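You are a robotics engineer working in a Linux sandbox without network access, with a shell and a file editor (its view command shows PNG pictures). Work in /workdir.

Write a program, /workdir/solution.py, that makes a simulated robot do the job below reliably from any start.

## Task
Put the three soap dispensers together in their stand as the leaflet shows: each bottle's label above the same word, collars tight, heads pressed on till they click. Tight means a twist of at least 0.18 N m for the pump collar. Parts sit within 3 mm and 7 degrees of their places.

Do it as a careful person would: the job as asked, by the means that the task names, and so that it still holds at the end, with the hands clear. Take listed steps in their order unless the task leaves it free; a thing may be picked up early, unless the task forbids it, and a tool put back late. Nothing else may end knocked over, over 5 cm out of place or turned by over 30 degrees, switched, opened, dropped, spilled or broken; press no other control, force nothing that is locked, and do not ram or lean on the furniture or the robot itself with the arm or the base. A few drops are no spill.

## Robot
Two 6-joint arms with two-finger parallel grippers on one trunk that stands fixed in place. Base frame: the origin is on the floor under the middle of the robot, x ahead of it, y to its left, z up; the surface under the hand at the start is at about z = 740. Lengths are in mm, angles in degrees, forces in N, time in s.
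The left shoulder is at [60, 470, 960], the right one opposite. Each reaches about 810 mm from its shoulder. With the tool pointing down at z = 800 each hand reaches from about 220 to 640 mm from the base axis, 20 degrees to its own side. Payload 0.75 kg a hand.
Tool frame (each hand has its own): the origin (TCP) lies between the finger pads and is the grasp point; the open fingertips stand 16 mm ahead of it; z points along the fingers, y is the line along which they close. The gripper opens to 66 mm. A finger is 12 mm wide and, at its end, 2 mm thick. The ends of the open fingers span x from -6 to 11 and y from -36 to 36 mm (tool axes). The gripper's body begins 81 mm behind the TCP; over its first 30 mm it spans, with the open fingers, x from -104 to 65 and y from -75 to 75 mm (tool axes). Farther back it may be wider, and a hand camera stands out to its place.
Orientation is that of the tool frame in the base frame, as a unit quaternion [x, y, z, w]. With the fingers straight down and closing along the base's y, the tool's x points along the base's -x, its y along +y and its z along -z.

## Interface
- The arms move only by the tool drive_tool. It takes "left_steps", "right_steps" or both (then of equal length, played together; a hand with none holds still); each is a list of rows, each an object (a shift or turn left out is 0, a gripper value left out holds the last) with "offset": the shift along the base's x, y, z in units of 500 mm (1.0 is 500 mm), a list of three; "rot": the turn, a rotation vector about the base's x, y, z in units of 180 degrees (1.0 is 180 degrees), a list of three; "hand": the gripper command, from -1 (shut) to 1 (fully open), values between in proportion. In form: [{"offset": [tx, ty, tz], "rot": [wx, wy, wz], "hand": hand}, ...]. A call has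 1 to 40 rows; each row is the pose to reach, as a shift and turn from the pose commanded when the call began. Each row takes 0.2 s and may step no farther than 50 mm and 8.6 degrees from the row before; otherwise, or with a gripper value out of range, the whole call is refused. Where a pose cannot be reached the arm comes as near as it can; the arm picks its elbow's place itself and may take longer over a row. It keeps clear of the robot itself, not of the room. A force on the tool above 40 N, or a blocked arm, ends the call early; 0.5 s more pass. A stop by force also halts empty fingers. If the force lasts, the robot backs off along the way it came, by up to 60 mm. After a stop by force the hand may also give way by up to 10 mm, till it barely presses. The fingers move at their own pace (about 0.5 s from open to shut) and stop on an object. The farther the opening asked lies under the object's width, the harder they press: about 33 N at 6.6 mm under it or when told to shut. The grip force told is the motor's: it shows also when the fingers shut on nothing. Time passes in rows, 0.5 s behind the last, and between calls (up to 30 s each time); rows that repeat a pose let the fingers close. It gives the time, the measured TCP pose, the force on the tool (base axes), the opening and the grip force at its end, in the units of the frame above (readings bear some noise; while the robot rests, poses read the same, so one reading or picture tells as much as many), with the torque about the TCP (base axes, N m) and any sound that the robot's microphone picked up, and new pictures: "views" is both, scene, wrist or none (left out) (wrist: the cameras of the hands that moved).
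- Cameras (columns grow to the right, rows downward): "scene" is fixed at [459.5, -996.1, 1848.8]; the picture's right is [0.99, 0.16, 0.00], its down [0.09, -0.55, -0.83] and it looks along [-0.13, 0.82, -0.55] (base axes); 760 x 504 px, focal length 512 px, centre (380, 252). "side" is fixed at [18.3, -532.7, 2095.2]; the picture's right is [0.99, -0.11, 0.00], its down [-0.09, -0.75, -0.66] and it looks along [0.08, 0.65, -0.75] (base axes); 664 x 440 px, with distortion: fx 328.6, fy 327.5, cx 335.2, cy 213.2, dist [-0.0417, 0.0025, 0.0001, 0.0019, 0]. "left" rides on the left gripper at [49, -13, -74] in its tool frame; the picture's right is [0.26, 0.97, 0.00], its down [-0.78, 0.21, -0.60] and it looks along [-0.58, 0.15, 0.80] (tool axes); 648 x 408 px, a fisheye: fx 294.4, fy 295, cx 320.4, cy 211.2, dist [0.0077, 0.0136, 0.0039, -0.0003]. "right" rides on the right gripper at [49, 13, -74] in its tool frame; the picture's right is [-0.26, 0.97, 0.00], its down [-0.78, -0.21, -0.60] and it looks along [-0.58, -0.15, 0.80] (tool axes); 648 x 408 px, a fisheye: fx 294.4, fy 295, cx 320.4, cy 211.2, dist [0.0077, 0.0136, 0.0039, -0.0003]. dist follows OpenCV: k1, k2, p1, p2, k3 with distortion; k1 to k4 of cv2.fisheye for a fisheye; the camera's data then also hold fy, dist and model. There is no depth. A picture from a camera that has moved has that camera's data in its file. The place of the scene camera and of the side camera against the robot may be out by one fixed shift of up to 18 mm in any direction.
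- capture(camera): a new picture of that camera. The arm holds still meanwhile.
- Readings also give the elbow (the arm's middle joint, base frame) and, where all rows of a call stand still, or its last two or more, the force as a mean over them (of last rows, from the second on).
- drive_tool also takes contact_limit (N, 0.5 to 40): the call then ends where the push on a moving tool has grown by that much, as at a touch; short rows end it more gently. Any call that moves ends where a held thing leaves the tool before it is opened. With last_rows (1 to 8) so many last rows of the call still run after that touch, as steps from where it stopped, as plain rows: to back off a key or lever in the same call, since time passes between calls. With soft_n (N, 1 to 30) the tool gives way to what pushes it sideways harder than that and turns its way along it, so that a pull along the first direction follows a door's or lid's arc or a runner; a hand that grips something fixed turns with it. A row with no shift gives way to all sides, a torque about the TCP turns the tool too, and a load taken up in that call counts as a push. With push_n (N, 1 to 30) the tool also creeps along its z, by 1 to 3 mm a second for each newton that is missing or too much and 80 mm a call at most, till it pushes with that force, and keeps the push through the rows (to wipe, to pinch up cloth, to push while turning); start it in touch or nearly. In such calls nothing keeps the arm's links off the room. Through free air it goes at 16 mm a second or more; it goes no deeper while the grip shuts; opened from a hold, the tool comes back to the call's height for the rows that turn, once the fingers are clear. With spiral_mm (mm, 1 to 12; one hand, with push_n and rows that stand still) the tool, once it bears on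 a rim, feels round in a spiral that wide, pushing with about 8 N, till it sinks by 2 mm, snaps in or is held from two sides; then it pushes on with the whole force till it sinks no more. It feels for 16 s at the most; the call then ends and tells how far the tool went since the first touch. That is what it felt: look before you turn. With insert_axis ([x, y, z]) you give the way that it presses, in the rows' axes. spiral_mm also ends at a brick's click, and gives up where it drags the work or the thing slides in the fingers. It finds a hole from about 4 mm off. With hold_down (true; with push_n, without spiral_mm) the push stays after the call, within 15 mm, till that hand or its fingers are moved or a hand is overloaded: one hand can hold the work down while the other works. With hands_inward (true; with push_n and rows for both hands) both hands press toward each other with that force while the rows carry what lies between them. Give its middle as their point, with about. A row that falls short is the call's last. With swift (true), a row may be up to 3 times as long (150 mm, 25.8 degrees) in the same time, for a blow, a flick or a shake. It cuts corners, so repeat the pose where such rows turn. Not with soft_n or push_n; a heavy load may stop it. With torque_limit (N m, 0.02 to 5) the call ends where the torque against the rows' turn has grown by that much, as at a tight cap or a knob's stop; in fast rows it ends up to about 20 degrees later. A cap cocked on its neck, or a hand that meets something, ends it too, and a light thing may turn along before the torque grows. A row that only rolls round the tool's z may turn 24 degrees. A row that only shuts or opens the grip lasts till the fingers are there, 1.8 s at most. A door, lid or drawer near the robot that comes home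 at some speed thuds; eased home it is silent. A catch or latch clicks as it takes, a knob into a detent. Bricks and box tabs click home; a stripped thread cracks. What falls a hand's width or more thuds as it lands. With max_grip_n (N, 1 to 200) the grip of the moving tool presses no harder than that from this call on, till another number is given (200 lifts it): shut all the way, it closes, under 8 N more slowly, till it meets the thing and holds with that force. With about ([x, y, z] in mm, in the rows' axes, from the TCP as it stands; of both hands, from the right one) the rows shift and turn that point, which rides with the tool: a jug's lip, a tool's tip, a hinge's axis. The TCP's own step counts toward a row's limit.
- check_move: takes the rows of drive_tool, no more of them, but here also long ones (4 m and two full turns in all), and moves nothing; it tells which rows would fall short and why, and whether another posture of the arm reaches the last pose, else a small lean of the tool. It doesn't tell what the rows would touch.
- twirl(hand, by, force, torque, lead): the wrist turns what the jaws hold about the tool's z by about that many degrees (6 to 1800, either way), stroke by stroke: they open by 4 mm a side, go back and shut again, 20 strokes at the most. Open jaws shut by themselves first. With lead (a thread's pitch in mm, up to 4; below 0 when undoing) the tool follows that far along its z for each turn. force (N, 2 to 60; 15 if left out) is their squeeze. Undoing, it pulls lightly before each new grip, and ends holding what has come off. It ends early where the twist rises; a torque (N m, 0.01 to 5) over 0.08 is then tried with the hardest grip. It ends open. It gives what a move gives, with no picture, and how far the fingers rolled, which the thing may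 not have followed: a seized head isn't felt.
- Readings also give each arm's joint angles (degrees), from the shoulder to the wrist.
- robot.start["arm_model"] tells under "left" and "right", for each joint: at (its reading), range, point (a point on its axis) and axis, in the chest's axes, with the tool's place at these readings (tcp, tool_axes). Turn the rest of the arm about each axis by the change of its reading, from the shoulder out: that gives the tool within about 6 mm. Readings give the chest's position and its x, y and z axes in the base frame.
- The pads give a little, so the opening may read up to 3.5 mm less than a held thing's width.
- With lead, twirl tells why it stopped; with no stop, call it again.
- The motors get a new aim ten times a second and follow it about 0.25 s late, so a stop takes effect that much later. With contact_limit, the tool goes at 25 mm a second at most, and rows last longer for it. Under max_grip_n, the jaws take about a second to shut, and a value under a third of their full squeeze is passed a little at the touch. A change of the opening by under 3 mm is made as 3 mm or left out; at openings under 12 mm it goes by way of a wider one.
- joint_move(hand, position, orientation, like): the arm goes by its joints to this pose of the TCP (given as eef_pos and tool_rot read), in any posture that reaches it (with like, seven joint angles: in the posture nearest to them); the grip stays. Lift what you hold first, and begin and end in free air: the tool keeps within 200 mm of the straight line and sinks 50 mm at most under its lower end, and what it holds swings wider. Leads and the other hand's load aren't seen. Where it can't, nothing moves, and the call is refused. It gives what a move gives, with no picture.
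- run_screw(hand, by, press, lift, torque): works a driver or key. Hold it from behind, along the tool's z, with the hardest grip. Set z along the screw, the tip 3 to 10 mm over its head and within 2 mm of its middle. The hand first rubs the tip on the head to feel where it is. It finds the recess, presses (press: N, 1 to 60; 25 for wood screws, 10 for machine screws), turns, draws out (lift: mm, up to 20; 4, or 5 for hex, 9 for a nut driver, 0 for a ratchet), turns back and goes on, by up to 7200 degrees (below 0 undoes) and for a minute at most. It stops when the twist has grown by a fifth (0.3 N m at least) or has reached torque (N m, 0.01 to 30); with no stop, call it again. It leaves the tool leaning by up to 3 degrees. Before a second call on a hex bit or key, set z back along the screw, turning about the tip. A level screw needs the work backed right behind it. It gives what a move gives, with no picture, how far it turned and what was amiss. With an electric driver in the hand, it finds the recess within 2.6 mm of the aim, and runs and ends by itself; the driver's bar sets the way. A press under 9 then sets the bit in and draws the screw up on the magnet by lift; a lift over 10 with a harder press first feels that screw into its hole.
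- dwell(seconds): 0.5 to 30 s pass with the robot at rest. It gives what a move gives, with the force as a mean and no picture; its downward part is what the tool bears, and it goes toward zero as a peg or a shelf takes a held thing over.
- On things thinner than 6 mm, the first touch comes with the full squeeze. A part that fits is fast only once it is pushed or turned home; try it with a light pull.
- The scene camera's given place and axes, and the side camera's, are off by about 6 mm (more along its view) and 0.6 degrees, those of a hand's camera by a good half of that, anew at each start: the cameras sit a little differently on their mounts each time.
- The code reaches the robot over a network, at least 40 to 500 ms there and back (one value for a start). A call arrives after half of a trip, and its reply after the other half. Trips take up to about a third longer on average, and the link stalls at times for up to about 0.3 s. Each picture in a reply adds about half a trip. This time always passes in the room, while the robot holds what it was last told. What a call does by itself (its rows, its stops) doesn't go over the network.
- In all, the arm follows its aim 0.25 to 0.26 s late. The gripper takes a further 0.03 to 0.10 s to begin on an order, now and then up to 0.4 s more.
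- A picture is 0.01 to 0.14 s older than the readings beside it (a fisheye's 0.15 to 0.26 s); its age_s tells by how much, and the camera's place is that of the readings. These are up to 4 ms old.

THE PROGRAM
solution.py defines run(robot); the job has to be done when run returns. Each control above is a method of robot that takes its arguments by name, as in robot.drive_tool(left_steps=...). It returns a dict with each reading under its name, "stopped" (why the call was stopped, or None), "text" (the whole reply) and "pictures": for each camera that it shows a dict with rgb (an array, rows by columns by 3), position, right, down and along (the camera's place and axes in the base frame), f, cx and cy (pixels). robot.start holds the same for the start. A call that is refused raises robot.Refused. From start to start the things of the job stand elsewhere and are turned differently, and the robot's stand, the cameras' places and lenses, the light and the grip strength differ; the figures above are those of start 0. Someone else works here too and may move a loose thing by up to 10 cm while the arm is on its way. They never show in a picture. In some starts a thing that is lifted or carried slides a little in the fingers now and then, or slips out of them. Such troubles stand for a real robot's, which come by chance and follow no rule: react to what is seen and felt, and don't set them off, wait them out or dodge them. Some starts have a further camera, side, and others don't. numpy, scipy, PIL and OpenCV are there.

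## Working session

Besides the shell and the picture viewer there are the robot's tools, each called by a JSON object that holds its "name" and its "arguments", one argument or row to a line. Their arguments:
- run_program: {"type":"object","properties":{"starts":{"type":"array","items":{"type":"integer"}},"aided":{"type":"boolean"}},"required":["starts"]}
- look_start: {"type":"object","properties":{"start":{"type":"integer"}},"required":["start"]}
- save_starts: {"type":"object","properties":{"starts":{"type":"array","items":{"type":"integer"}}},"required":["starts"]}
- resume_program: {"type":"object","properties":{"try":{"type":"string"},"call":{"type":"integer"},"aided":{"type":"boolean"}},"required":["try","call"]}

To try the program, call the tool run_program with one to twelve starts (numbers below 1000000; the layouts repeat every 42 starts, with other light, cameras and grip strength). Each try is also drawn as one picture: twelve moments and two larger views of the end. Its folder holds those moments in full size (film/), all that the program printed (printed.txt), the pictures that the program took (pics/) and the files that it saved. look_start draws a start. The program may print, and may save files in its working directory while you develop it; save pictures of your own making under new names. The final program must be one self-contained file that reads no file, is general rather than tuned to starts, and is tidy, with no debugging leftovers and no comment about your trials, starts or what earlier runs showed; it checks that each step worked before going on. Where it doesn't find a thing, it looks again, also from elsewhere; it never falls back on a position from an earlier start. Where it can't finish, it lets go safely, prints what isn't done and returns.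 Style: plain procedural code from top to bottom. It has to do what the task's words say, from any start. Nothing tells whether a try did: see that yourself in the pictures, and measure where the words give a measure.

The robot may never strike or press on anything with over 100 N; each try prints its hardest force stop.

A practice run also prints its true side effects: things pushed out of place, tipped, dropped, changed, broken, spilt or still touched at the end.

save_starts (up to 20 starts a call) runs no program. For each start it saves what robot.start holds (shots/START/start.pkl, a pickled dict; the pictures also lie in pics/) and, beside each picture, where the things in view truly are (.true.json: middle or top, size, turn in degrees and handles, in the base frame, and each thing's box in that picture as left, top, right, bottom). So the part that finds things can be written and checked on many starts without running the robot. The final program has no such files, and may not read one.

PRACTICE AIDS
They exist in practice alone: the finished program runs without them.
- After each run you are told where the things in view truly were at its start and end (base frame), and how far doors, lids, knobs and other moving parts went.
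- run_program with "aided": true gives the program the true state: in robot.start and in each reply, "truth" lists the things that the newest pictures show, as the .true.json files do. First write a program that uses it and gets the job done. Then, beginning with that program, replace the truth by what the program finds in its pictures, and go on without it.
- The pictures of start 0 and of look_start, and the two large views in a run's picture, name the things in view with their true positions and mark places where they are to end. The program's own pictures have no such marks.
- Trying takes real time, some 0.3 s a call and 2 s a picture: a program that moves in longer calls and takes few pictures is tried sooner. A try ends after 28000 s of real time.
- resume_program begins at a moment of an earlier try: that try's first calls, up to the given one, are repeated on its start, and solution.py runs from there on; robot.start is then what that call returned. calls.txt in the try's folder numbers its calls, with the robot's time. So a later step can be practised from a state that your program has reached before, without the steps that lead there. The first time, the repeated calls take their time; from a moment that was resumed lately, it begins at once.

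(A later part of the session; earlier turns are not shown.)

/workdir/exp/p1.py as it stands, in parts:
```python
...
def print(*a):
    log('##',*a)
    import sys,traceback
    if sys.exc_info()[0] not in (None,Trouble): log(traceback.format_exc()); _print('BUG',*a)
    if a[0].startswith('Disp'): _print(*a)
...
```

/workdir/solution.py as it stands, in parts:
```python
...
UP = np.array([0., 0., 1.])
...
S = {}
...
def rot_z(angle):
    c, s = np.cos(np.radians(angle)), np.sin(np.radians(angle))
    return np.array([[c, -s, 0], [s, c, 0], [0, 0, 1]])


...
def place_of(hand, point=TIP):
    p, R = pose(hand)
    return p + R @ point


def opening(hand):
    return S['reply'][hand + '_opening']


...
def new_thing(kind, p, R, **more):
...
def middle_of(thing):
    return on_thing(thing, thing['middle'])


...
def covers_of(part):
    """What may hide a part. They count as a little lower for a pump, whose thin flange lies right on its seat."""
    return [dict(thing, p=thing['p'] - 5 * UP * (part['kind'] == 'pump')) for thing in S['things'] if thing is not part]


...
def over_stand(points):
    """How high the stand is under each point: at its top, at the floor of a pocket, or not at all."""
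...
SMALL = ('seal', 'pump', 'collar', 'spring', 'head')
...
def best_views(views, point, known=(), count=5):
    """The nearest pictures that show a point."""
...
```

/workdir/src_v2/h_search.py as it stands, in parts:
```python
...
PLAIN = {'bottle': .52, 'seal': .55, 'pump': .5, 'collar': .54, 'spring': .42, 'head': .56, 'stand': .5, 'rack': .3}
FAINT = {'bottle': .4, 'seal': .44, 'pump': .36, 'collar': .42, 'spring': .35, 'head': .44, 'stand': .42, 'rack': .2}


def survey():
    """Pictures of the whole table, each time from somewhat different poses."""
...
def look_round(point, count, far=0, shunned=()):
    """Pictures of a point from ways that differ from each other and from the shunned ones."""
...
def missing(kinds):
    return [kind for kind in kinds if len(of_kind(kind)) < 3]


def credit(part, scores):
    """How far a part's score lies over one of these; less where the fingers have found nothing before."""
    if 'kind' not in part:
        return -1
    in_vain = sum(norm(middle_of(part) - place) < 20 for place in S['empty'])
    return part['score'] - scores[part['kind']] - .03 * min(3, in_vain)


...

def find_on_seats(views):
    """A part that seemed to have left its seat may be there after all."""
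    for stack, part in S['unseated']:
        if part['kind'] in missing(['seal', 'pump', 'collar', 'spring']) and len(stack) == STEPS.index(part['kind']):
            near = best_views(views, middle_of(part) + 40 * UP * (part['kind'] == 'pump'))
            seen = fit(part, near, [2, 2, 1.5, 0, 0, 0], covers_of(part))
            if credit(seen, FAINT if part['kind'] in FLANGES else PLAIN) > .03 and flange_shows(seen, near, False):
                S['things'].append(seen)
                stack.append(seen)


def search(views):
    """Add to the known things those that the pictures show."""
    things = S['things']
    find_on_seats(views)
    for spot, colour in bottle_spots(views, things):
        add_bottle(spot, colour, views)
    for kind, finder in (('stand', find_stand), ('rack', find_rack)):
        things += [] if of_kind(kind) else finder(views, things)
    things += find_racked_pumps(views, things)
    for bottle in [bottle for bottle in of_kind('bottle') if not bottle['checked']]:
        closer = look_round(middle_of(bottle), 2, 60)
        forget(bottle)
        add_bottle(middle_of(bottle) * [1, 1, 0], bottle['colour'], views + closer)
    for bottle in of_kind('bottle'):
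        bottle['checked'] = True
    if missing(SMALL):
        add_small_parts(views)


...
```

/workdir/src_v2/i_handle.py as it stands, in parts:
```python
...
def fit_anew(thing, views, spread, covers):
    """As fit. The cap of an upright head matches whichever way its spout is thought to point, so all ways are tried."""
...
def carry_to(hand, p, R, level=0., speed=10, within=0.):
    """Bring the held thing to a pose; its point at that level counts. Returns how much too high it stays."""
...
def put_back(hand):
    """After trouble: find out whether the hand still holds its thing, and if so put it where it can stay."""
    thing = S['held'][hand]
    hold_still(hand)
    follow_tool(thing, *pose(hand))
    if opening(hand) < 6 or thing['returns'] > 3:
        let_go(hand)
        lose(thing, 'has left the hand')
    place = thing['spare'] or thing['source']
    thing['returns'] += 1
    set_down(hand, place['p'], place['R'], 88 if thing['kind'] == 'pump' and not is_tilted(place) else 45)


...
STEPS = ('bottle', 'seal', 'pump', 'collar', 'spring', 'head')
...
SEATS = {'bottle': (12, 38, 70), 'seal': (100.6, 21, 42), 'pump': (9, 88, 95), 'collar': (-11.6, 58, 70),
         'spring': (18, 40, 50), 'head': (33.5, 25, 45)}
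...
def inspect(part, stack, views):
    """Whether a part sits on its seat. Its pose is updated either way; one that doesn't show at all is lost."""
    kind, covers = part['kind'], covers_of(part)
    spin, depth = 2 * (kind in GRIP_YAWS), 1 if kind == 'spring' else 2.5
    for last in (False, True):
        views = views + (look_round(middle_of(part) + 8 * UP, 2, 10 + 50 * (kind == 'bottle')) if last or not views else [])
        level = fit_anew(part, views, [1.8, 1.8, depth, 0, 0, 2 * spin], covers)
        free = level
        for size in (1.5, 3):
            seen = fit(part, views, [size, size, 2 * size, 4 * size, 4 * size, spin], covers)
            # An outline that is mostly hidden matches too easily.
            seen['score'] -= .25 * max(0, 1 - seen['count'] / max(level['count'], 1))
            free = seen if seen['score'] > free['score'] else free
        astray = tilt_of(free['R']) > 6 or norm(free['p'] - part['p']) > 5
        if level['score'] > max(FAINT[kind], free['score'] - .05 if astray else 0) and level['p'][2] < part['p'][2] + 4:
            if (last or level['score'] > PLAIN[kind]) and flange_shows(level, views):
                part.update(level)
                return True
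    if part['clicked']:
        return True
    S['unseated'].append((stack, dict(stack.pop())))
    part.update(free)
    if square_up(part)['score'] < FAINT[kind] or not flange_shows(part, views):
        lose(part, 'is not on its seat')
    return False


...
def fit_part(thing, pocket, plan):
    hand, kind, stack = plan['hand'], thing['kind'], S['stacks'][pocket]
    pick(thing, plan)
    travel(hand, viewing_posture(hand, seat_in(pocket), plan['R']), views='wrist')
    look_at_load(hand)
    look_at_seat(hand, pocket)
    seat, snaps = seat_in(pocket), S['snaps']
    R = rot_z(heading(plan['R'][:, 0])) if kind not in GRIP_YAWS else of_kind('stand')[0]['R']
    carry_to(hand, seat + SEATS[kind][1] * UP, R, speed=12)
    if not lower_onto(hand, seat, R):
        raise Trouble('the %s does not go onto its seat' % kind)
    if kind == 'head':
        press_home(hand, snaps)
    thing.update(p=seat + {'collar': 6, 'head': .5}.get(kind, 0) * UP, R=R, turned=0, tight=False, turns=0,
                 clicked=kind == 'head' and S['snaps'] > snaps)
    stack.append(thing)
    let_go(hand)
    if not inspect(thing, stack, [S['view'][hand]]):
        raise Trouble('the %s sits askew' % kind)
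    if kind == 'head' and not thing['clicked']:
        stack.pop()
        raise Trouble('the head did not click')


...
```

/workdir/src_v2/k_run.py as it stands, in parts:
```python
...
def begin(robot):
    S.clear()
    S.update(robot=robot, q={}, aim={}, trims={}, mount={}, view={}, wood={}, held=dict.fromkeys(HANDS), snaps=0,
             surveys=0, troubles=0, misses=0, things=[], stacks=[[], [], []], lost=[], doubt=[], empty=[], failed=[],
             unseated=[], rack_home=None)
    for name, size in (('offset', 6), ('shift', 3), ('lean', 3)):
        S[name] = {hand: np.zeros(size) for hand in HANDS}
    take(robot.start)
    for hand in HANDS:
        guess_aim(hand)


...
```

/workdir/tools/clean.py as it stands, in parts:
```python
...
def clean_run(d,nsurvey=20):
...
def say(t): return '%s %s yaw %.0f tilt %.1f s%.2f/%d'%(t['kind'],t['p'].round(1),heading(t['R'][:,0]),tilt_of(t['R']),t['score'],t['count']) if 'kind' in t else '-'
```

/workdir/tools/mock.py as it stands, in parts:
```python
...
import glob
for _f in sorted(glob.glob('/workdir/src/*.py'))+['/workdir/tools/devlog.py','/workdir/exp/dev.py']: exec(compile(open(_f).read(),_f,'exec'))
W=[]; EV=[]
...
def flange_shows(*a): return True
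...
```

```bash
cd /workdir; cat > /tmp/edit.py <<'E'
def sub(f,a,b):
    s=open('/workdir/src/'+f).read(); assert s.count(a)==1,(f,a,s.count(a)); open('/workdir/src/'+f,'w').write(s.replace(a,b))
s=open('/workdir/src/h_search.py').read()
old=s[s.index('def find_on_seats(views):'):s.index('def search(views):')]
sub('h_search.py',old,'''def find_on_seats(views):
    """A part that slipped out over its seat, or seemed to have left it, may be there. A head then still needs pressing."""
    for (pocket, kind), part in S['seats'].items():
        stack, middle = S['stacks'][pocket], middle_of(part) + 40 * UP * (kind == 'pump')
        if kind in missing(SMALL) and len(stack) == STEPS.index(kind):
            near = best_views(views + look_round(middle, 2, 40), middle)
            seen = fit_anew(part, near, [2, 2, 4 if kind == 'head' else 1.5, 0, 0, 0], covers_of(part))
            if credit(seen, SEATED) > 0 and flange_shows(seen, near, False):
                S['things'].append(seen)
                stack += [] if kind == 'head' else [seen]


''')
sub('h_search.py',"""'stand': .42, 'rack': .2}
""","""'stand': .42, 'rack': .2}
# Scores that a bare seat doesn't reach.
SEATED = {'seal': .47, 'pump': .39, 'collar': .5, 'spring': .45, 'head': .52}
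""")
sub('i_handle.py',"    S['unseated'].append((stack, dict(stack.pop())))\n","    S['seats'][part['pocket'], kind] = dict(stack.pop())\n")
sub('i_handle.py',"""    carry_to(hand, seat + SEATS[kind][1] * UP, R, speed=12)
""","""    seated = dict(thing, p=seat + {'collar': 6, 'head': .5}.get(kind, 0) * UP, R=R, pocket=pocket, turned=0, tight=False,
                  turns=0, clicked=False)
    S['seats'][pocket, kind] = seated
    carry_to(hand, seat + SEATS[kind][1] * UP, R, speed=12)
""")
sub('i_handle.py',"""    thing.update(p=seat + {'collar': 6, 'head': .5}.get(kind, 0) * UP, R=R, turned=0, tight=False, turns=0,
                 clicked=kind == 'head' and S['snaps'] > snaps)
""","""    thing.update(seated, clicked=kind == 'head' and S['snaps'] > snaps)
""")
sub('i_handle.py',"""    if opening(hand) < 6 or thing['returns'] > 3:
""","""    # Over the stand, fingers that have lost their part may have shut on a pump's stem.
    least = min(13, thing['width'] - 5) if over_stand(place_of(hand)) and not thing['askew'] else 6
    if opening(hand) < least or thing['returns'] > 3:
""")
sub('k_run.py',"unseated=[]","seats={}")
E
python /tmp/edit.py && cat src/*.py > solution.py && python -m py_compile solution.py; grep -n "unseated\|'pocket'\|S\['held'\]\[hand\] =" solution.py; awk 'length>125' solution.py; diff final_v2.py solution.py
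cat > tools/seat2.py <<'E'
exec(open('/workdir/tools/clean.py').read())
V=clean_run('031_start1468'); z=S['board']['p'][2]+12; N=lambda *n:[v for v in V if v['n'] in n]
def tower(xy):
    b=dict(new_thing('bottle',np.r_[xy,z],rot_z(-87)),colour='orange'); seal=new_thing('seal',b['p']+100.6*UP,np.eye(3))
    return [b,seal,new_thing('pump',seal['p']+9*UP,np.eye(3))]
for name,xy,close in (('collar there',[349,-130],(231,234)),('bare',[344,-41],(220,234))):
    st=tower(xy); S['things']=list(st); S['stacks']=[st,[],[]]; look_round=lambda *a:N(*close)
    S['seats']={(0,'collar'):dict(new_thing('collar',st[2]['p']-5.6*UP,np.eye(3)),pocket=0)}
    find_on_seats(N(232,235)); print(name,len(st),say(st[-1]) if len(st)>3 else '')
st=tower([349,-130]); st+=[new_thing('collar',st[2]['p']-5.6*UP,np.eye(3))]; S['things']=list(st); S['stacks']=[st,[],[]]
S['seats']={(0,'spring'):new_thing('spring',st[2]['p']+18*UP,np.eye(3))}; look_round=lambda *a:N(231,234)
find_on_seats(N(232,235)); print('no spring',len(st))
st[4:]=[S['seats'][0,'spring']]; n=len(S['things']); S['seats']={(0,'head'):new_thing('head',st[3]['p']+28*UP,np.eye(3))}
t=time.time(); find_on_seats(N(232,235)); print('no head',len(st),len(S['things'])-n,time.time()-t)
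E
(timeout 80 python tools/seat2.py > /tmp/a.txt 2>&1 & EXP="" timeout 80 python tools/mock.py 31 > /tmp/b.txt 2>&1; wait); cat /tmp/a.txt; tail -8 /tmp/b.txt
```

```text
1722:    S['held'][hand] = thing
1758:    S['held'][hand] = None
1963:    S['seats'][part['pocket'], kind] = dict(stack.pop())
1445a1446,1447
> # Scores that a bare seat doesn't reach.
> SEATED = {'seal': .47, 'pump': .39, 'collar': .5, 'spring': .45, 'head': .52}
1567,1572c1569,1575
<     """A part that seemed to have left its seat may be there after all."""
<     for stack, part in S['unseated']:
<         if part['kind'] in missing(['seal', 'pump', 'collar', 'spring']) and len(stack) == STEPS.index(part['kind']):
<             near = best_views(views, middle_of(part) + 40 * UP * (part['kind'] == 'pump'))
<             seen = fit(part, near, [2, 2, 1.5, 0, 0, 0], covers_of(part))
<             if credit(seen, FAINT if part['kind'] in FLANGES else PLAIN) > .03 and flange_shows(seen, near, False):
---
>     """A part that slipped out over its seat, or seemed to have left it, may be there. A head then still needs pressing."""
>     for (pocket, kind), part in S['seats'].items():
>         stack, middle = S['stacks'][pocket], middle_of(part) + 40 * UP * (kind == 'pump')
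>         if kind in missing(SMALL) and len(stack) == STEPS.index(kind):
>             near = best_views(views + look_round(middle, 2, 40), middle)
>             seen = fit_anew(part, near, [2, 2, 4 if kind == 'head' else 1.5, 0, 0, 0], covers_of(part))
>             if credit(seen, SEATED) > 0 and flange_shows(seen, near, False):
1574c1577
<                 stack.append(seen)
---
>                 stack += [] if kind == 'head' else [seen]
1798c1801,1803
<     if opening(hand) < 6 or thing['returns'] > 3:
---
>     # Over the stand, fingers that have lost their part may have shut on a pump's stem.
>     least = min(13, thing['width'] - 5) if over_stand(place_of(hand)) and not thing['askew'] else 6
>     if opening(hand) < least or thing['returns'] > 3:
1958c1963
<     S['unseated'].append((stack, dict(stack.pop())))
---
>     S['seats'][part['pocket'], kind] = dict(stack.pop())
2007a2013,2015
>     seated = dict(thing, p=seat + {'collar': 6, 'head': .5}.get(kind, 0) * UP, R=R, pocket=pocket, turned=0, tight=False,
>                   turns=0, clicked=False)
>     S['seats'][pocket, kind] = seated
2013,2014c2021
<     thing.update(p=seat + {'collar': 6, 'head': .5}.get(kind, 0) * UP, R=R, turned=0, tight=False, turns=0,
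<                  clicked=kind == 'head' and S['snaps'] > snaps)
---
>     thing.update(seated, clicked=kind == 'head' and S['snaps'] > snaps)
2421c2428
<              unseated=[], rack_home=None)
---
>              seats={}, rack_home=None)
collar there 4 collar [ 349.1 -130.4  867.4] yaw 0 tilt 0.0 s0.56/452
bare 3 
no spring 4
no head 5 0 27.024502277374268
Dispenser 1: done
Dispenser 2: done
Dispenser 3: done
Traceback (most recent call last):
  File "/workdir/tools/mock.py", line 100, in <module>
    builtins.print(k,len(W),[len(s) for s in S['stacks']],'relays',D_.count('RELAY'),'pulls',D_.count('PULL'),'troubles',S['troubles'],'calls',S['robot'].n,'t %.0f cpu %.0f'%(S['reply']['clock'],time.process_time()-t0),EV,flush=True)
                                                                                                                                               ^^^^^^^^^^^^
AttributeError: 'M' object has no attribute 'n'
```

```bash
cd /workdir; cat src/*.py > solution.py; cp solution.py final_v3.py; cp -r src src_v3; python -m py_compile solution.py && wc -l solution.py; ls runs | grep -E "start(1450|1454|1455|1462|1465|1467|1488|1510|1502|1476)$"
```

```text
2447 solution.py
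```

{"name": "run_program", "arguments": {
  "starts": [1468,1450,1454,1455,1462,1465,1467,1488,1510,1502,1476]
}}

```text
start 1468: the program ran to its end; ended at 1282 s after 425 calls; force stops 0; side effects: none; picture: runs/033_start1468/film.png
truly, at the start (base frame, mm): dispenser stand middle [516.0, 85.0, 769.0], turned -89.0 degrees; blue dispenser bottle middle [489.0, 276.0, 805.0], turned -78.0 degrees; neck seal middle [312.0, 262.0, 756.0], turned -49.0 degrees; soap pump middle [559.0, -150.0, 816.0], turned -89.0 degrees; pump spring middle [648.0, 271.0, 748.0], turned -89.0 degrees; green dispenser bottle middle [311.0, 371.0, 805.0], turned 173.0 degrees; neck seal middle [619.0, 161.0, 756.0], turned -120.0 degrees; soap pump middle [559.0, -205.0, 816.0], turned -89.0 degrees; pump spring middle [415.0, -247.0, 760.0], turned 28.0 degrees; orange dispenser bottle middle [615.0, 33.0, 805.0], turned -102.0 degrees; neck seal middle [446.0, 217.0, 756.0], turned -119.0 degrees; soap pump middle [560.0, -260.0, 816.0], turned -89.0 degrees; pump spring middle [395.0, -33.0, 760.0], turned 9.0 degrees; pump collar middle [387.0, 480.0, 761.0], turned 32.0 degrees; pump head middle [357.0, -319.0, 762.0], turned -86.0 degrees; pump collar middle [435.0, 107.0, 761.0], turned -109.0 degrees
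truly, at the end (base frame, mm): dispenser stand middle [341.0, -44.0, 769.0], turned -87.0 degrees; blue dispenser bottle middle [337.0, 45.0, 817.0], turned -88.0 degrees; soap pump middle [337.0, 46.0, 854.0], turned -54.0 degrees; pump spring middle [337.0, 45.0, 888.0], turned 123.0 degrees; green dispenser bottle middle [341.0, -44.0, 817.0], turned -88.0 degrees; soap pump middle [345.0, -134.0, 854.0], turned -176.0 degrees; pump spring middle [345.0, -135.0, 888.0], turned 47.0 degrees; orange dispenser bottle middle [345.0, -134.0, 817.0], turned -89.0 degrees; soap pump middle [341.0, -45.0, 854.0], turned -60.0 degrees; pump spring middle [340.0, -45.0, 888.0], turned 24.0 degrees; pump collar middle [337.0, 45.0, 871.0], turned -38.0 degrees; pump head middle [333.0, -134.0, 907.0], turned -87.0 degrees; pump collar middle [341.0, -44.0, 871.0], turned -133.0 degrees; pump head middle [330.0, -45.0, 907.0], turned -87.0 degrees; pump collar middle [345.0, -134.0, 871.0], turned 170.0 degrees; pump head middle [325.0, 45.0, 907.0], turned -87.0 degrees
Dispenser 1: done
Dispenser 2: done
Dispenser 3: done

start 1450: the program ran to its end; ended at 1336 s after 443 calls; force stops 1, the hardest at 40 N; side effects: none; picture: runs/033_start1450/film.png
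truly, at the start (base frame, mm): dispenser stand middle [565.0, 214.0, 769.0], turned -89.0 degrees; blue dispenser bottle middle [672.0, 395.0, 805.0], turned 169.0 degrees; neck seal middle [527.0, 433.0, 756.0], turned -127.0 degrees; soap pump middle [610.0, -20.0, 816.0], turned -89.0 degrees; pump spring middle [336.0, 310.0, 760.0], turned -158.0 degrees; green dispenser bottle middle [461.0, 600.0, 805.0], turned -61.0 degrees; neck seal middle [396.0, 490.0, 756.0], turned -1.0 degrees; soap pump middle [611.0, -75.0, 816.0], turned -89.0 degrees; pump spring middle [456.0, 69.0, 760.0], turned -78.0 degrees; orange dispenser bottle middle [446.0, 272.0, 805.0], turned 97.0 degrees; soap pump middle [613.0, -130.0, 816.0], turned -89.0 degrees; pump spring middle [464.0, -63.0, 760.0], turned -170.0 degrees; pump collar middle [569.0, 651.0, 761.0], turned 110.0 degrees; pump head middle [509.0, -34.0, 762.0], turned 5.0 degrees; pump collar middle [380.0, 74.0, 761.0], turned 51.0 degrees; pump head middle [403.0, 192.0, 762.0], turned 141.0 degrees
truly, at the end (base frame, mm): dispenser stand middle [383.0, -54.0, 769.0], turned -88.0 degrees; blue dispenser bottle middle [380.0, 36.0, 817.0], turned -88.0 degrees; pump spring middle [381.0, 36.0, 888.0], turned 174.0 degrees; green dispenser bottle middle [383.0, -54.0, 817.0], turned -89.0 degrees; soap pump middle [380.0, 36.0, 854.0], turned -59.0 degrees; pump spring middle [386.0, -143.0, 888.0], turned 101.0 degrees; orange dispenser bottle middle [386.0, -143.0, 817.0], turned -89.0 degrees; soap pump middle [386.0, -144.0, 854.0], turned -48.0 degrees; pump collar middle [383.0, -54.0, 871.0], turned 52.0 degrees; pump head middle [371.0, -54.0, 907.0], turned -86.0 degrees; pump collar middle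 [380.0, 36.0, 871.0], turned 27.0 degrees; pump head middle [369.0, 36.0, 907.0], turned -87.0 degrees; pump collar middle [386.0, -143.0, 871.0], turned -37.0 degrees; pump head middle [375.0, -144.0, 907.0], turned -88.0 degrees; dispenser board middle [505.0, 212.0, 746.0], turned -89.0 degrees
Setback: the spring is no longer where it was.
Setback: a move ended early: stopped in row 16 (left hand): the force on the tool passed its limit at 40 N (the readings are from after the stop); the commanded pose is now the measured one.
Setback: a move ended early: stopped in row 6 (left hand): the held thing left the tool; the commanded pose is now the measured one.
Setback: the bottle has left the hand.
Dispenser 1: done
Dispenser 2: done
Dispenser 3: done

start 1454: the program ran to its end; ended at 1143 s after 402 calls; force stops 0; side effects: none; picture: runs/033_start1454/film.png
truly, at the start (base frame, mm): dispenser stand middle [518.0, -13.0, 769.0], turned -89.0 degrees; blue dispenser bottle middle [462.0, 397.0, 805.0], turned -152.0 degrees; neck seal middle [429.0, 203.0, 756.0], turned -2.0 degrees; soap pump middle [561.0, -247.0, 816.0], turned -89.0 degrees; pump spring middle [326.0, 27.0, 760.0], turned 124.0 degrees; green dispenser bottle middle [619.0, 268.0, 805.0], turned 73.0 degrees; neck seal middle [525.0, 415.0, 756.0], turned -69.0 degrees; soap pump middle [562.0, -302.0, 816.0], turned -89.0 degrees; pump spring middle [440.0, 238.0, 760.0], turned 7.0 degrees; orange dispenser bottle middle [500.0, 185.0, 805.0], turned -144.0 degrees; neck seal middle [298.0, 257.0, 756.0], turned 73.0 degrees; soap pump middle [563.0, -357.0, 816.0], turned -89.0 degrees; pump spring middle [585.0, -8.0, 760.0], turned 5.0 degrees;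 pump collar middle [361.0, 273.0, 761.0], turned -68.0 degrees; pump head middle [424.0, -435.0, 762.0], turned 94.0 degrees; pump collar middle [416.0, -33.0, 761.0], turned -50.0 degrees
truly, at the end (base frame, mm): dispenser stand middle [332.0, -53.0, 769.0], turned -91.0 degrees; blue dispenser bottle middle [334.0, 37.0, 817.0], turned -91.0 degrees; neck seal middle [331.0, -143.0, 869.0], turned -124.0 degrees; soap pump middle [333.0, 37.0, 854.0], turned -58.0 degrees; pump spring middle [334.0, 38.0, 888.0], turned 118.0 degrees; green dispenser bottle middle [332.0, -53.0, 817.0], turned -91.0 degrees; soap pump middle [330.0, -143.0, 854.0], turned -68.0 degrees; pump spring middle [333.0, -53.0, 888.0], turned -55.0 degrees; orange dispenser bottle middle [330.0, -143.0, 817.0], turned -92.0 degrees; neck seal middle [333.0, 37.0, 869.0], turned 57.0 degrees; soap pump middle [332.0, -53.0, 854.0], turned -44.0 degrees; pump spring middle [330.0, -144.0, 888.0], turned 46.0 degrees; pump collar middle [334.0, 37.0, 871.0], turned -95.0 degrees; pump head middle [322.0, 37.0, 907.0], turned -90.0 degrees; pump collar middle [330.0, -143.0, 871.0], turned 66.0 degrees; pump head middle [319.0, -143.0, 907.0], turned -90.0 degrees
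Setback: the collar is no longer where it was.
Dispenser 1: done
Dispenser 2: done
Dispenser 3: done

start 1455: the program ran to its end; ended at 3193 s after 557 calls; force stops 0; side effects: sd collar1 on the floor; picture: runs/033_start1455/film.png
truly, at the start (base frame, mm): dispenser stand middle [510.0, 157.0, 769.0], turned -90.0 degrees; blue dispenser bottle middle [539.0, 452.0, 805.0], turned -84.0 degrees; neck seal middle [427.0, 199.0, 756.0], turned 107.0 degrees; soap pump middle [551.0, -78.0, 816.0], turned -90.0 degrees; pump spring middle [351.0, 302.0, 760.0], turned 148.0 degrees; green dispenser bottle middle [512.0, 544.0, 805.0], turned -19.0 degrees; neck seal middle [322.0, 419.0, 756.0], turned 88.0 degrees; soap pump middle [551.0, -133.0, 816.0], turned -90.0 degrees; pump spring middle [440.0, -35.0, 760.0], turned 115.0 degrees; orange dispenser bottle middle [604.0, 325.0, 805.0], turned -151.0 degrees; neck seal middle [412.0, 248.0, 756.0], turned -112.0 degrees; soap pump middle [551.0, -188.0, 816.0], turned -90.0 degrees; pump spring middle [480.0, -52.0, 760.0], turned -122.0 degrees; pump collar middle [608.0, 413.0, 761.0], turned -174.0 degrees; pump head middle [315.0, -62.0, 762.0], turned 23.0 degrees; pump collar middle [290.0, 338.0, 761.0], turned -69.0 degrees
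truly, at the end (base frame, mm): dispenser stand middle [329.0, -50.0, 769.0], turned -88.0 degrees; blue dispenser bottle middle [327.0, 39.0, 817.0], turned -90.0 degrees; neck seal middle [330.0, -51.0, 869.0], turned 140.0 degrees; soap pump middle [327.0, 39.0, 854.0], turned -78.0 degrees; pump spring middle [350.0, 302.0, 760.0], turned 148.0 degrees; green dispenser bottle middle [330.0, -50.0, 817.0], turned -87.0 degrees; neck seal middle [332.0, -140.0, 869.0], turned -60.0 degrees; soap pump middle [333.0, -140.0, 854.0], turned -77.0 degrees; pump spring middle [440.0, -35.0, 760.0], turned 115.0 degrees; orange dispenser bottle middle [332.0, -140.0, 817.0], turned -90.0 degrees; neck seal middle [327.0, 39.0, 869.0], turned -147.0 degrees; soap pump middle [330.0, -51.0, 854.0], turned 92.0 degrees; pump spring middle [480.0, -52.0, 760.0], turned -122.0 degrees; pump collar middle [327.0, 39.0, 871.0], turned 116.0 degrees; pump head middle [428.0, -208.0, 762.0], turned -30.0 degrees; pump collar middle [89.0, 311.0, 9.0], turned -121.0 degrees
Setback: a move ended early: stopped in row 5 (left hand): the held thing left the tool; the commanded pose is now the measured one.
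Setback: the collar has left the hand.
Setback: the collar did not come between the fingers.
Setback: the collar did not come between the fingers.
Setback: the collar did not come between the fingers.
Setback: the collar did not come between the fingers.
Setback: the collar did not come between the fingers.
Setback: the collar did not come between the fingers.
Dispenser 1: not done: spring, head
Dispenser 2: not done: collar, spring, head
Dispenser 3: not done: spring, head

start 1462: the program ran to its end; ended at 1151 s after 473 calls; force stops 0; side effects: none; picture: runs/033_start1462/film.png
truly, at the start (base frame, mm): dispenser stand middle [516.0, 120.0, 769.0], turned -92.0 degrees; blue dispenser bottle middle [586.0, 352.0, 805.0], turned -157.0 degrees; neck seal middle [404.0, 141.0, 756.0], turned -153.0 degrees; soap pump middle [548.0, -116.0, 816.0], turned -92.0 degrees; pump spring middle [422.0, -25.0, 760.0], turned 162.0 degrees; green dispenser bottle middle [612.0, 242.0, 805.0], turned 6.0 degrees; neck seal middle [445.0, 250.0, 756.0], turned 64.0 degrees; soap pump middle [546.0, -171.0, 816.0], turned -92.0 degrees; pump spring middle [408.0, 81.0, 760.0], turned -28.0 degrees; orange dispenser bottle middle [308.0, 203.0, 805.0], turned 101.0 degrees; neck seal middle [309.0, 328.0, 756.0], turned 133.0 degrees; soap pump middle [544.0, -226.0, 816.0], turned -92.0 degrees; pump spring middle [369.0, 53.0, 760.0], turned -52.0 degrees; pump collar middle [591.0, 67.0, 761.0], turned 168.0 degrees; pump head middle [473.0, -319.0, 762.0], turned -50.0 degrees; pump collar middle [496.0, 428.0, 761.0], turned 101.0 degrees
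truly, at the end (base frame, mm): dispenser stand middle [345.0, -39.0, 769.0], turned -89.0 degrees; blue dispenser bottle middle [343.0, 51.0, 817.0], turned -89.0 degrees; soap pump middle [343.0, 52.0, 854.0], turned -66.0 degrees; pump spring middle [347.0, -128.0, 888.0], turned 13.0 degrees; green dispenser bottle middle [345.0, -39.0, 817.0], turned -89.0 degrees; soap pump middle [347.0, -129.0, 854.0], turned -81.0 degrees; pump spring middle [344.0, -40.0, 888.0], turned -43.0 degrees; orange dispenser bottle middle [347.0, -128.0, 817.0], turned -89.0 degrees; soap pump middle [345.0, -39.0, 854.0], turned -63.0 degrees; pump spring middle [343.0, 52.0, 888.0], turned -60.0 degrees; pump collar middle [347.0, -128.0, 871.0], turned 142.0 degrees; pump head middle [331.0, 51.0, 907.0], turned -86.0 degrees; pump collar middle [343.0, 51.0, 871.0], turned 30.0 degrees; pump head middle [336.0, -129.0, 907.0], turned -88.0 degrees; pump collar middle [345.0, -39.0, 871.0], turned 34.0 degrees; pump head middle [333.0, -39.0, 907.0], turned -89.0 degrees
Dispenser 1: done
Dispenser 2: done
Dispenser 3: done

start 1465: the program ran to its end; ended at 1359 s after 467 calls; force stops 0; side effects: none; picture: runs/033_start1465/film.png
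truly, at the start (base frame, mm): dispenser stand middle [514.0, -67.0, 769.0], turned -89.0 degrees; blue dispenser bottle middle [604.0, 187.0, 805.0], turned 66.0 degrees; neck seal middle [409.0, -35.0, 756.0], turned 119.0 degrees; soap pump middle [557.0, -302.0, 816.0], turned -89.0 degrees; pump spring middle [643.0, -110.0, 748.0], turned -55.0 degrees; green dispenser bottle middle [585.0, 350.0, 805.0], turned 78.0 degrees; neck seal middle [487.0, 351.0, 756.0], turned -130.0 degrees; soap pump middle [558.0, -357.0, 816.0], turned -89.0 degrees; pump spring middle [325.0, 16.0, 760.0], turned 175.0 degrees; orange dispenser bottle middle [516.0, 145.0, 805.0], turned -167.0 degrees; neck seal middle [604.0, 268.0, 756.0], turned 4.0 degrees; soap pump middle [558.0, -412.0, 816.0], turned -89.0 degrees; pump spring middle [295.0, 77.0, 760.0], turned -8.0 degrees; pump collar middle [435.0, 318.0, 761.0], turned -70.0 degrees; pump head middle [653.0, -318.0, 749.0], turned 61.0 degrees; pump collar middle [419.0, -222.0, 761.0], turned 142.0 degrees
truly, at the end (base frame, mm): dispenser stand middle [330.0, -50.0, 769.0], turned -91.0 degrees; blue dispenser bottle middle [331.0, 40.0, 817.0], turned -91.0 degrees; neck seal middle [329.0, -140.0, 869.0], turned 118.0 degrees; soap pump middle [329.0, -140.0, 854.0], turned -50.0 degrees; green dispenser bottle middle [331.0, -49.0, 817.0], turned -91.0 degrees; soap pump middle [331.0, 41.0, 854.0], turned -46.0 degrees; orange dispenser bottle middle [329.0, -140.0, 817.0], turned -92.0 degrees; soap pump middle [331.0, -50.0, 854.0], turned -40.0 degrees; pump collar middle [331.0, 40.0, 871.0], turned -119.0 degrees; pump head middle [320.0, 41.0, 907.0], turned -91.0 degrees; pump collar middle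 [331.0, -49.0, 871.0], turned 153.0 degrees; pump head middle [317.0, -140.0, 907.0], turned -90.0 degrees; pump collar middle [329.0, -140.0, 871.0], turned -70.0 degrees; pump head middle [320.0, -49.0, 907.0], turned -92.0 degrees; pump holder middle [557.0, -357.0, 794.0], turned -90.0 degrees
Dispenser 1: done
Dispenser 2: done
Dispenser 3: done

start 1467: the program ran to its end; ended at 1162 s after 422 calls; force stops 0; side effects: none; picture: runs/033_start1467/film.png
truly, at the start (base frame, mm): dispenser stand middle [523.0, 208.0, 769.0], turned -89.0 degrees; blue dispenser bottle middle [613.0, 511.0, 805.0], turned -14.0 degrees; neck seal middle [613.0, 314.0, 756.0], turned 51.0 degrees; soap pump middle [566.0, -26.0, 816.0], turned -89.0 degrees; pump spring middle [442.0, 144.0, 760.0], turned 46.0 degrees; green dispenser bottle middle [595.0, 598.0, 805.0], turned 30.0 degrees; neck seal middle [352.0, 191.0, 756.0], turned -75.0 degrees; soap pump middle [567.0, -81.0, 816.0], turned -89.0 degrees; pump spring middle [349.0, -111.0, 760.0], turned 17.0 degrees; orange dispenser bottle middle [308.0, 333.0, 805.0], turned -4.0 degrees; neck seal middle [549.0, 481.0, 756.0], turned -104.0 degrees; soap pump middle [568.0, -136.0, 816.0], turned -89.0 degrees; pump spring middle [338.0, 48.0, 760.0], turned -24.0 degrees; pump collar middle [362.0, 523.0, 761.0], turned -32.0 degrees; pump head middle [412.0, 243.0, 762.0], turned -94.0 degrees; pump collar middle [386.0, 385.0, 761.0], turned 28.0 degrees
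truly, at the end (base frame, mm): dispenser stand middle [340.0, -48.0, 769.0], turned -89.0 degrees; blue dispenser bottle middle [338.0, 42.0, 817.0], turned -90.0 degrees; soap pump middle [338.0, 42.0, 854.0], turned -90.0 degrees; green dispenser bottle middle [340.0, -48.0, 817.0], turned -89.0 degrees; soap pump middle [341.0, -138.0, 854.0], turned -70.0 degrees; pump spring middle [341.0, -139.0, 888.0], turned 9.0 degrees; orange dispenser bottle middle [342.0, -139.0, 817.0], turned -90.0 degrees; soap pump middle [341.0, -48.0, 854.0], turned -59.0 degrees; pump spring middle [341.0, -48.0, 888.0], turned 13.0 degrees; pump collar middle [338.0, 42.0, 871.0], turned -118.0 degrees; pump head middle [326.0, 41.0, 907.0], turned -89.0 degrees; pump collar middle [340.0, -48.0, 871.0], turned 33.0 degrees; pump head middle [329.0, -49.0, 907.0], turned -89.0 degrees; pump collar middle [342.0, -139.0, 871.0], turned -139.0 degrees; pump head middle [330.0, -139.0, 907.0], turned -89.0 degrees; dispenser board middle [462.0, 207.0, 746.0], turned -89.0 degrees
Dispenser 1: done
Dispenser 2: done
Dispenser 3: done

start 1488: the program ran to its end; ended at 1465 s after 456 calls; force stops 0; side effects: none; picture: runs/033_start1488/film.png
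truly, at the start (base frame, mm): dispenser stand middle [520.0, 178.0, 769.0], turned -91.0 degrees; blue dispenser bottle middle [400.0, 534.0, 805.0], turned -91.0 degrees; soap pump middle [557.0, -57.0, 816.0], turned -91.0 degrees; pump spring middle [425.0, 123.0, 760.0], turned 17.0 degrees; green dispenser bottle middle [356.0, 441.0, 805.0], turned -22.0 degrees; neck seal middle [598.0, 250.0, 756.0], turned -159.0 degrees; soap pump middle [556.0, -112.0, 816.0], turned -91.0 degrees; pump spring middle [296.0, 13.0, 760.0], turned 176.0 degrees; orange dispenser bottle middle [407.0, 240.0, 805.0], turned -19.0 degrees; neck seal middle [421.0, 74.0, 756.0], turned 128.0 degrees; soap pump middle [555.0, -167.0, 816.0], turned -91.0 degrees; pump spring middle [394.0, -207.0, 760.0], turned -139.0 degrees; pump collar middle [322.0, 322.0, 761.0], turned -110.0 degrees; pump head middle [653.0, 170.0, 749.0], turned 107.0 degrees; pump collar middle [626.0, 421.0, 761.0], turned 123.0 degrees; pump head middle [468.0, -324.0, 750.0], turned -155.0 degrees
truly, at the end (base frame, mm): dispenser stand middle [333.0, -50.0, 769.0], turned -90.0 degrees; blue dispenser bottle middle [333.0, 40.0, 817.0], turned -91.0 degrees; soap pump middle [333.0, 40.0, 854.0], turned -76.0 degrees; green dispenser bottle middle [334.0, -50.0, 817.0], turned -91.0 degrees; soap pump middle [334.0, -140.0, 854.0], turned -78.0 degrees; pump spring middle [334.0, -140.0, 888.0], turned 161.0 degrees; orange dispenser bottle middle [335.0, -140.0, 817.0], turned -90.0 degrees; soap pump middle [333.0, -50.0, 854.0], turned -62.0 degrees; pump collar middle [335.0, -140.0, 871.0], turned 44.0 degrees; pump head middle [322.0, -51.0, 907.0], turned -89.0 degrees; pump collar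 middle [334.0, -50.0, 871.0], turned 57.0 degrees; pump head middle [322.0, -140.0, 907.0], turned -89.0 degrees; pump collar middle [333.0, 40.0, 871.0], turned 92.0 degrees; pump head middle [321.0, 40.0, 907.0], turned -90.0 degrees; dispenser board middle [460.0, 179.0, 746.0], turned -91.0 degrees
Dispenser 1: done
Dispenser 2: done
Dispenser 3: done

start 1510: the program ran to its end; ended at 1213 s after 411 calls; force stops 0; side effects: none; picture: runs/033_start1510/film.png
truly, at the start (base frame, mm): dispenser stand middle [516.0, 85.0, 769.0], turned -89.0 degrees; blue dispenser bottle middle [489.0, 276.0, 805.0], turned -78.0 degrees; neck seal middle [312.0, 262.0, 756.0], turned -49.0 degrees; soap pump middle [559.0, -150.0, 816.0], turned -89.0 degrees; pump spring middle [648.0, 271.0, 748.0], turned -89.0 degrees; green dispenser bottle middle [311.0, 371.0, 805.0], turned 173.0 degrees; neck seal middle [619.0, 161.0, 756.0], turned -120.0 degrees; soap pump middle [559.0, -205.0, 816.0], turned -89.0 degrees; pump spring middle [415.0, -247.0, 760.0], turned 28.0 degrees; orange dispenser bottle middle [615.0, 33.0, 805.0], turned -102.0 degrees; neck seal middle [446.0, 217.0, 756.0], turned -119.0 degrees; soap pump middle [560.0, -260.0, 816.0], turned -89.0 degrees; pump spring middle [395.0, -33.0, 760.0], turned 9.0 degrees; pump collar middle [387.0, 480.0, 761.0], turned 32.0 degrees; pump head middle [357.0, -319.0, 762.0], turned -86.0 degrees; pump collar middle [435.0, 107.0, 761.0], turned -109.0 degrees
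truly, at the end (base frame, mm): dispenser stand middle [344.0, -44.0, 769.0], turned -87.0 degrees; blue dispenser bottle middle [339.0, 46.0, 817.0], turned -88.0 degrees; neck seal middle [338.0, 46.0, 869.0], turned -60.0 degrees; soap pump middle [339.0, 46.0, 854.0], turned -57.0 degrees; pump spring middle [339.0, 47.0, 888.0], turned 108.0 degrees; green dispenser bottle middle [343.0, -44.0, 817.0], turned -88.0 degrees; neck seal middle [348.0, -134.0, 869.0], turned -172.0 degrees; soap pump middle [343.0, -43.0, 854.0], turned 172.0 degrees; pump spring middle [343.0, -44.0, 888.0], turned 55.0 degrees; orange dispenser bottle middle [349.0, -134.0, 817.0], turned -88.0 degrees; soap pump middle [348.0, -134.0, 854.0], turned -73.0 degrees; pump spring middle [348.0, -134.0, 888.0], turned -4.0 degrees; pump collar middle [339.0, 46.0, 871.0], turned -37.0 degrees; pump head middle [328.0, 46.0, 907.0], turned -88.0 degrees; pump collar middle [343.0, -44.0, 871.0], turned -142.0 degrees; pump head middle [332.0, -43.0, 907.0], turned -87.0 degrees
Dispenser 1: done
Dispenser 2: done
Dispenser 3: done

start 1502: the program ran to its end; ended at 1360 s after 459 calls; force stops 0; side effects: none; picture: runs/033_start1502/film.png
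truly, at the start (base frame, mm): dispenser stand middle [417.0, 202.0, 769.0], turned 5.0 degrees; blue dispenser bottle middle [618.0, 381.0, 805.0], turned 62.0 degrees; neck seal middle [490.0, 459.0, 756.0], turned -38.0 degrees; soap pump middle [561.0, -66.0, 816.0], turned -90.0 degrees; pump spring middle [655.0, 295.0, 748.0], turned 86.0 degrees; green dispenser bottle middle [347.0, 436.0, 805.0], turned 93.0 degrees; neck seal middle [546.0, 605.0, 756.0], turned 100.0 degrees; soap pump middle [562.0, -121.0, 816.0], turned -90.0 degrees; pump spring middle [401.0, 71.0, 760.0], turned -176.0 degrees; orange dispenser bottle middle [422.0, 564.0, 805.0], turned 145.0 degrees; neck seal middle [312.0, 117.0, 756.0], turned 120.0 degrees; soap pump middle [562.0, -176.0, 816.0], turned -90.0 degrees; pump spring middle [439.0, -298.0, 748.0], turned -35.0 degrees; pump collar middle [516.0, 335.0, 761.0], turned 6.0 degrees; pump head middle [615.0, 68.0, 762.0], turned 162.0 degrees; pump collar middle [310.0, 33.0, 761.0], turned -36.0 degrees
truly, at the end (base frame, mm): dispenser stand middle [323.0, -50.0, 769.0], turned 90.0 degrees; blue dispenser bottle middle [323.0, -139.0, 817.0], turned 90.0 degrees; soap pump middle [324.0, 41.0, 854.0], turned -79.0 degrees; pump spring middle [323.0, -51.0, 888.0], turned 65.0 degrees; green dispenser bottle middle [323.0, -50.0, 817.0], turned 90.0 degrees; soap pump middle [323.0, -50.0, 854.0], turned -62.0 degrees; pump spring middle [324.0, 41.0, 888.0], turned 126.0 degrees; orange dispenser bottle middle [323.0, 40.0, 817.0], turned 89.0 degrees; soap pump middle [324.0, -140.0, 854.0], turned -84.0 degrees; pump spring middle [324.0, -139.0, 888.0], turned -17.0 degrees; pump collar middle [323.0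, -50.0, 871.0], turned -53.0 degrees; pump head middle [335.0, 41.0, 907.0], turned 90.0 degrees; pump collar middle [323.0, -139.0, 871.0], turned -72.0 degrees; pump head middle [335.0, -50.0, 907.0], turned 91.0 degrees; pump collar middle [323.0, 40.0, 871.0], turned -35.0 degrees; pump head middle [335.0, -140.0, 907.0], turned 90.0 degrees
Setback: the collar is no longer where it was.
Setback: the spring sits askew.
Dispenser 1: done
Dispenser 2: done
Dispenser 3: done

start 1476: the program ran to its end; ended at 1085 s after 404 calls; force stops 0; side effects: none; picture: runs/033_start1476/film.png
truly, at the start (base frame, mm): dispenser stand middle [477.0, -34.0, 769.0], turned -92.0 degrees; blue dispenser bottle middle [561.0, 265.0, 805.0], turned -22.0 degrees; neck seal middle [475.0, 267.0, 756.0], turned 76.0 degrees; soap pump middle [509.0, -270.0, 816.0], turned -92.0 degrees; pump spring middle [275.0, -151.0, 760.0], turned 96.0 degrees; green dispenser bottle middle [380.0, 384.0, 805.0], turned 105.0 degrees; neck seal middle [315.0, 311.0, 756.0], turned 92.0 degrees; soap pump middle [507.0, -325.0, 816.0], turned -92.0 degrees; pump spring middle [381.0, 121.0, 760.0], turned -134.0 degrees; orange dispenser bottle middle [299.0, 42.0, 805.0], turned -108.0 degrees; neck seal middle [569.0, 70.0, 756.0], turned 162.0 degrees; soap pump middle [505.0, -380.0, 816.0], turned -92.0 degrees; pump spring middle [353.0, -58.0, 760.0], turned 61.0 degrees; pump collar middle [330.0, -108.0, 761.0], turned 52.0 degrees; pump head middle [257.0, -303.0, 762.0], turned -15.0 degrees; pump collar middle [553.0, -82.0, 761.0], turned -142.0 degrees
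truly, at the end (base frame, mm): dispenser stand middle [308.0, -49.0, 769.0], turned -95.0 degrees; blue dispenser bottle middle [316.0, 40.0, 817.0], turned -95.0 degrees; soap pump middle [302.0, -139.0, 854.0], turned -80.0 degrees; pump spring middle [302.0, -139.0, 888.0], turned 77.0 degrees; green dispenser bottle middle [308.0, -50.0, 817.0], turned -95.0 degrees; soap pump middle [315.0, 40.0, 854.0], turned -45.0 degrees; pump spring middle [316.0, 40.0, 888.0], turned 117.0 degrees; orange dispenser bottle middle [301.0, -139.0, 817.0], turned -96.0 degrees; soap pump middle [308.0, -48.0, 854.0], turned -52.0 degrees; pump spring middle [308.0, -49.0, 888.0], turned 69.0 degrees; pump collar middle [301.0, -139.0, 871.0], turned 30.0 degrees; pump head middle [290.0, -138.0, 907.0], turned -94.0 degrees; pump collar middle [308.0, -50.0, 871.0], turned -127.0 degrees; pump head middle [304.0, 41.0, 907.0], turned -95.0 degrees; pump collar middle [316.0, 40.0, 871.0], turned 165.0 degrees; pump head middle [297.0, -48.0, 907.0], turned -94.0 degrees
Setback: the bottle sits askew.
Dispenser 1: done
Dispenser 2: done
Dispenser 3: done
```

```bash
cd /workdir; cmp solution.py final_v3.py && echo same; for r in 1455 1450 1465; do echo $r; ls runs/033_start$r/pics | grep png | sed 's/.png//;s/_left/l/;s/_right/r/' | head -175 | tr '\n' ' '; echo; done; grep -v "drive_tool$" runs/033_start1450/calls.txt | head; grep -v "drive_tool$" runs/033_start1455/calls.txt | head
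```

```text
same
1455
000l 000r 000_scene 000_side 001l 001r 002l 002r 004l 004r 006l 006r 010l 010r 012l 012r 014l 014r 016l 016r 018l 018r 020l 020r 024l 029l 033l 035l 043l 047l 050r 055r 059r 062l 066l 070l 071l 085l 087l 088l 097l 101l 102l 109l 117l 118l 121l 127l 128l 132l 137l 138l 143l 151l 152l 157l 165l 166l 171l 181l 183r 188r 194r 195r 200r 206r 207r 212r 220r 223l 227l 237l 240r 269r 271l 275l 278l 279l 280l 281l 282l 283l 285l 286l 287l 289l 290l 293l 304l 306l 306r 307l 307r 308l 308r 309l 309r 311l 311r 313l 313r 314l 314r 315l 315r 316l 316r 317l 317r 320l 321l 322l 323l 326r 328r 329r 331l 334l 334r 335l 335r 336l 336r 337l 337r 339l 339r 340l 340r 341l 341r 342l 342r 343l 343r 345l 345r 347r 348r 351l 352l 353l 383l 384l 389l 390l 391l 392l 393l 395l 396l 397l 398l 399l 400l 402l 403l 404l 405l 409l 410l 411l 412l 414l 415l 416l 417l 418l 419l 420l 422l 423l 424l 426l 426r 
1450
000l 000r 000_scene 000_side 001l 001r 002l 002r 004l 004r 006l 006r 010l 010r 012l 012r 014l 014r 016l 016r 018l 018r 020l 020r 024l 028l 032l 034l 038l 042l 044l 048l 052l 053l 057l 061l 064r 065r 066r 068r 071l 074l 078l 079l 093l 094l 096l 097l 098l 104l 111l 112l 116l 124l 126l 129l 132l 133l 135l 136l 137l 138l 140l 144l 147l 148l 152l 161l 163l 168l 178l 180l 186l 195l 196l 201l 209l 211r 216r 222r 223r 229r 237r 238r 242r 252r 254l 259l 269l 272r 299r 301l 304l 317l 319r 346r 348l 351l 361l 362l 395l 396l 400l 415l 416l 418r 420l 423l 430l 431l 437l 447l 449r 454r 461r 462r 467r 474r 475r 477r 479l 483l 495l 496l 497l 
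1465
000l 000r 000_scene 000_side 001l 001r 002l 002r 004l 004r 006l 006r 010l 010r 012l 012r 014l 014r 016l 016r 018l 018r 020l 020r 024r 026r 027r 029r 030r 037r 041r 042r 046r 050r 051r 055r 059r 061l 067l 071l 072l 075l 079l 081r 095r 096r 099l 102l 106l 107l 110l 120l 123l 126l 133l 135r 139r 148r 151l 155l 164l 165l 168l 175l 177r 181r 186r 188r 192r 207r 208r 213r 224r 225r 229r 240r 241r 244r 256r 257r 285r 286r 290r 298r 299r 335r 337l 345l 360l 361l 395l 397r 403r 414r 416l 419l 425l 426l 429r 431l 435l 445l 447r 453r 463r 464r 465r 466r 470r 478r 479r 482r 486r 487r 489l 491r 492r 493r 494r 498r 501r 502r 505r 516r 
```

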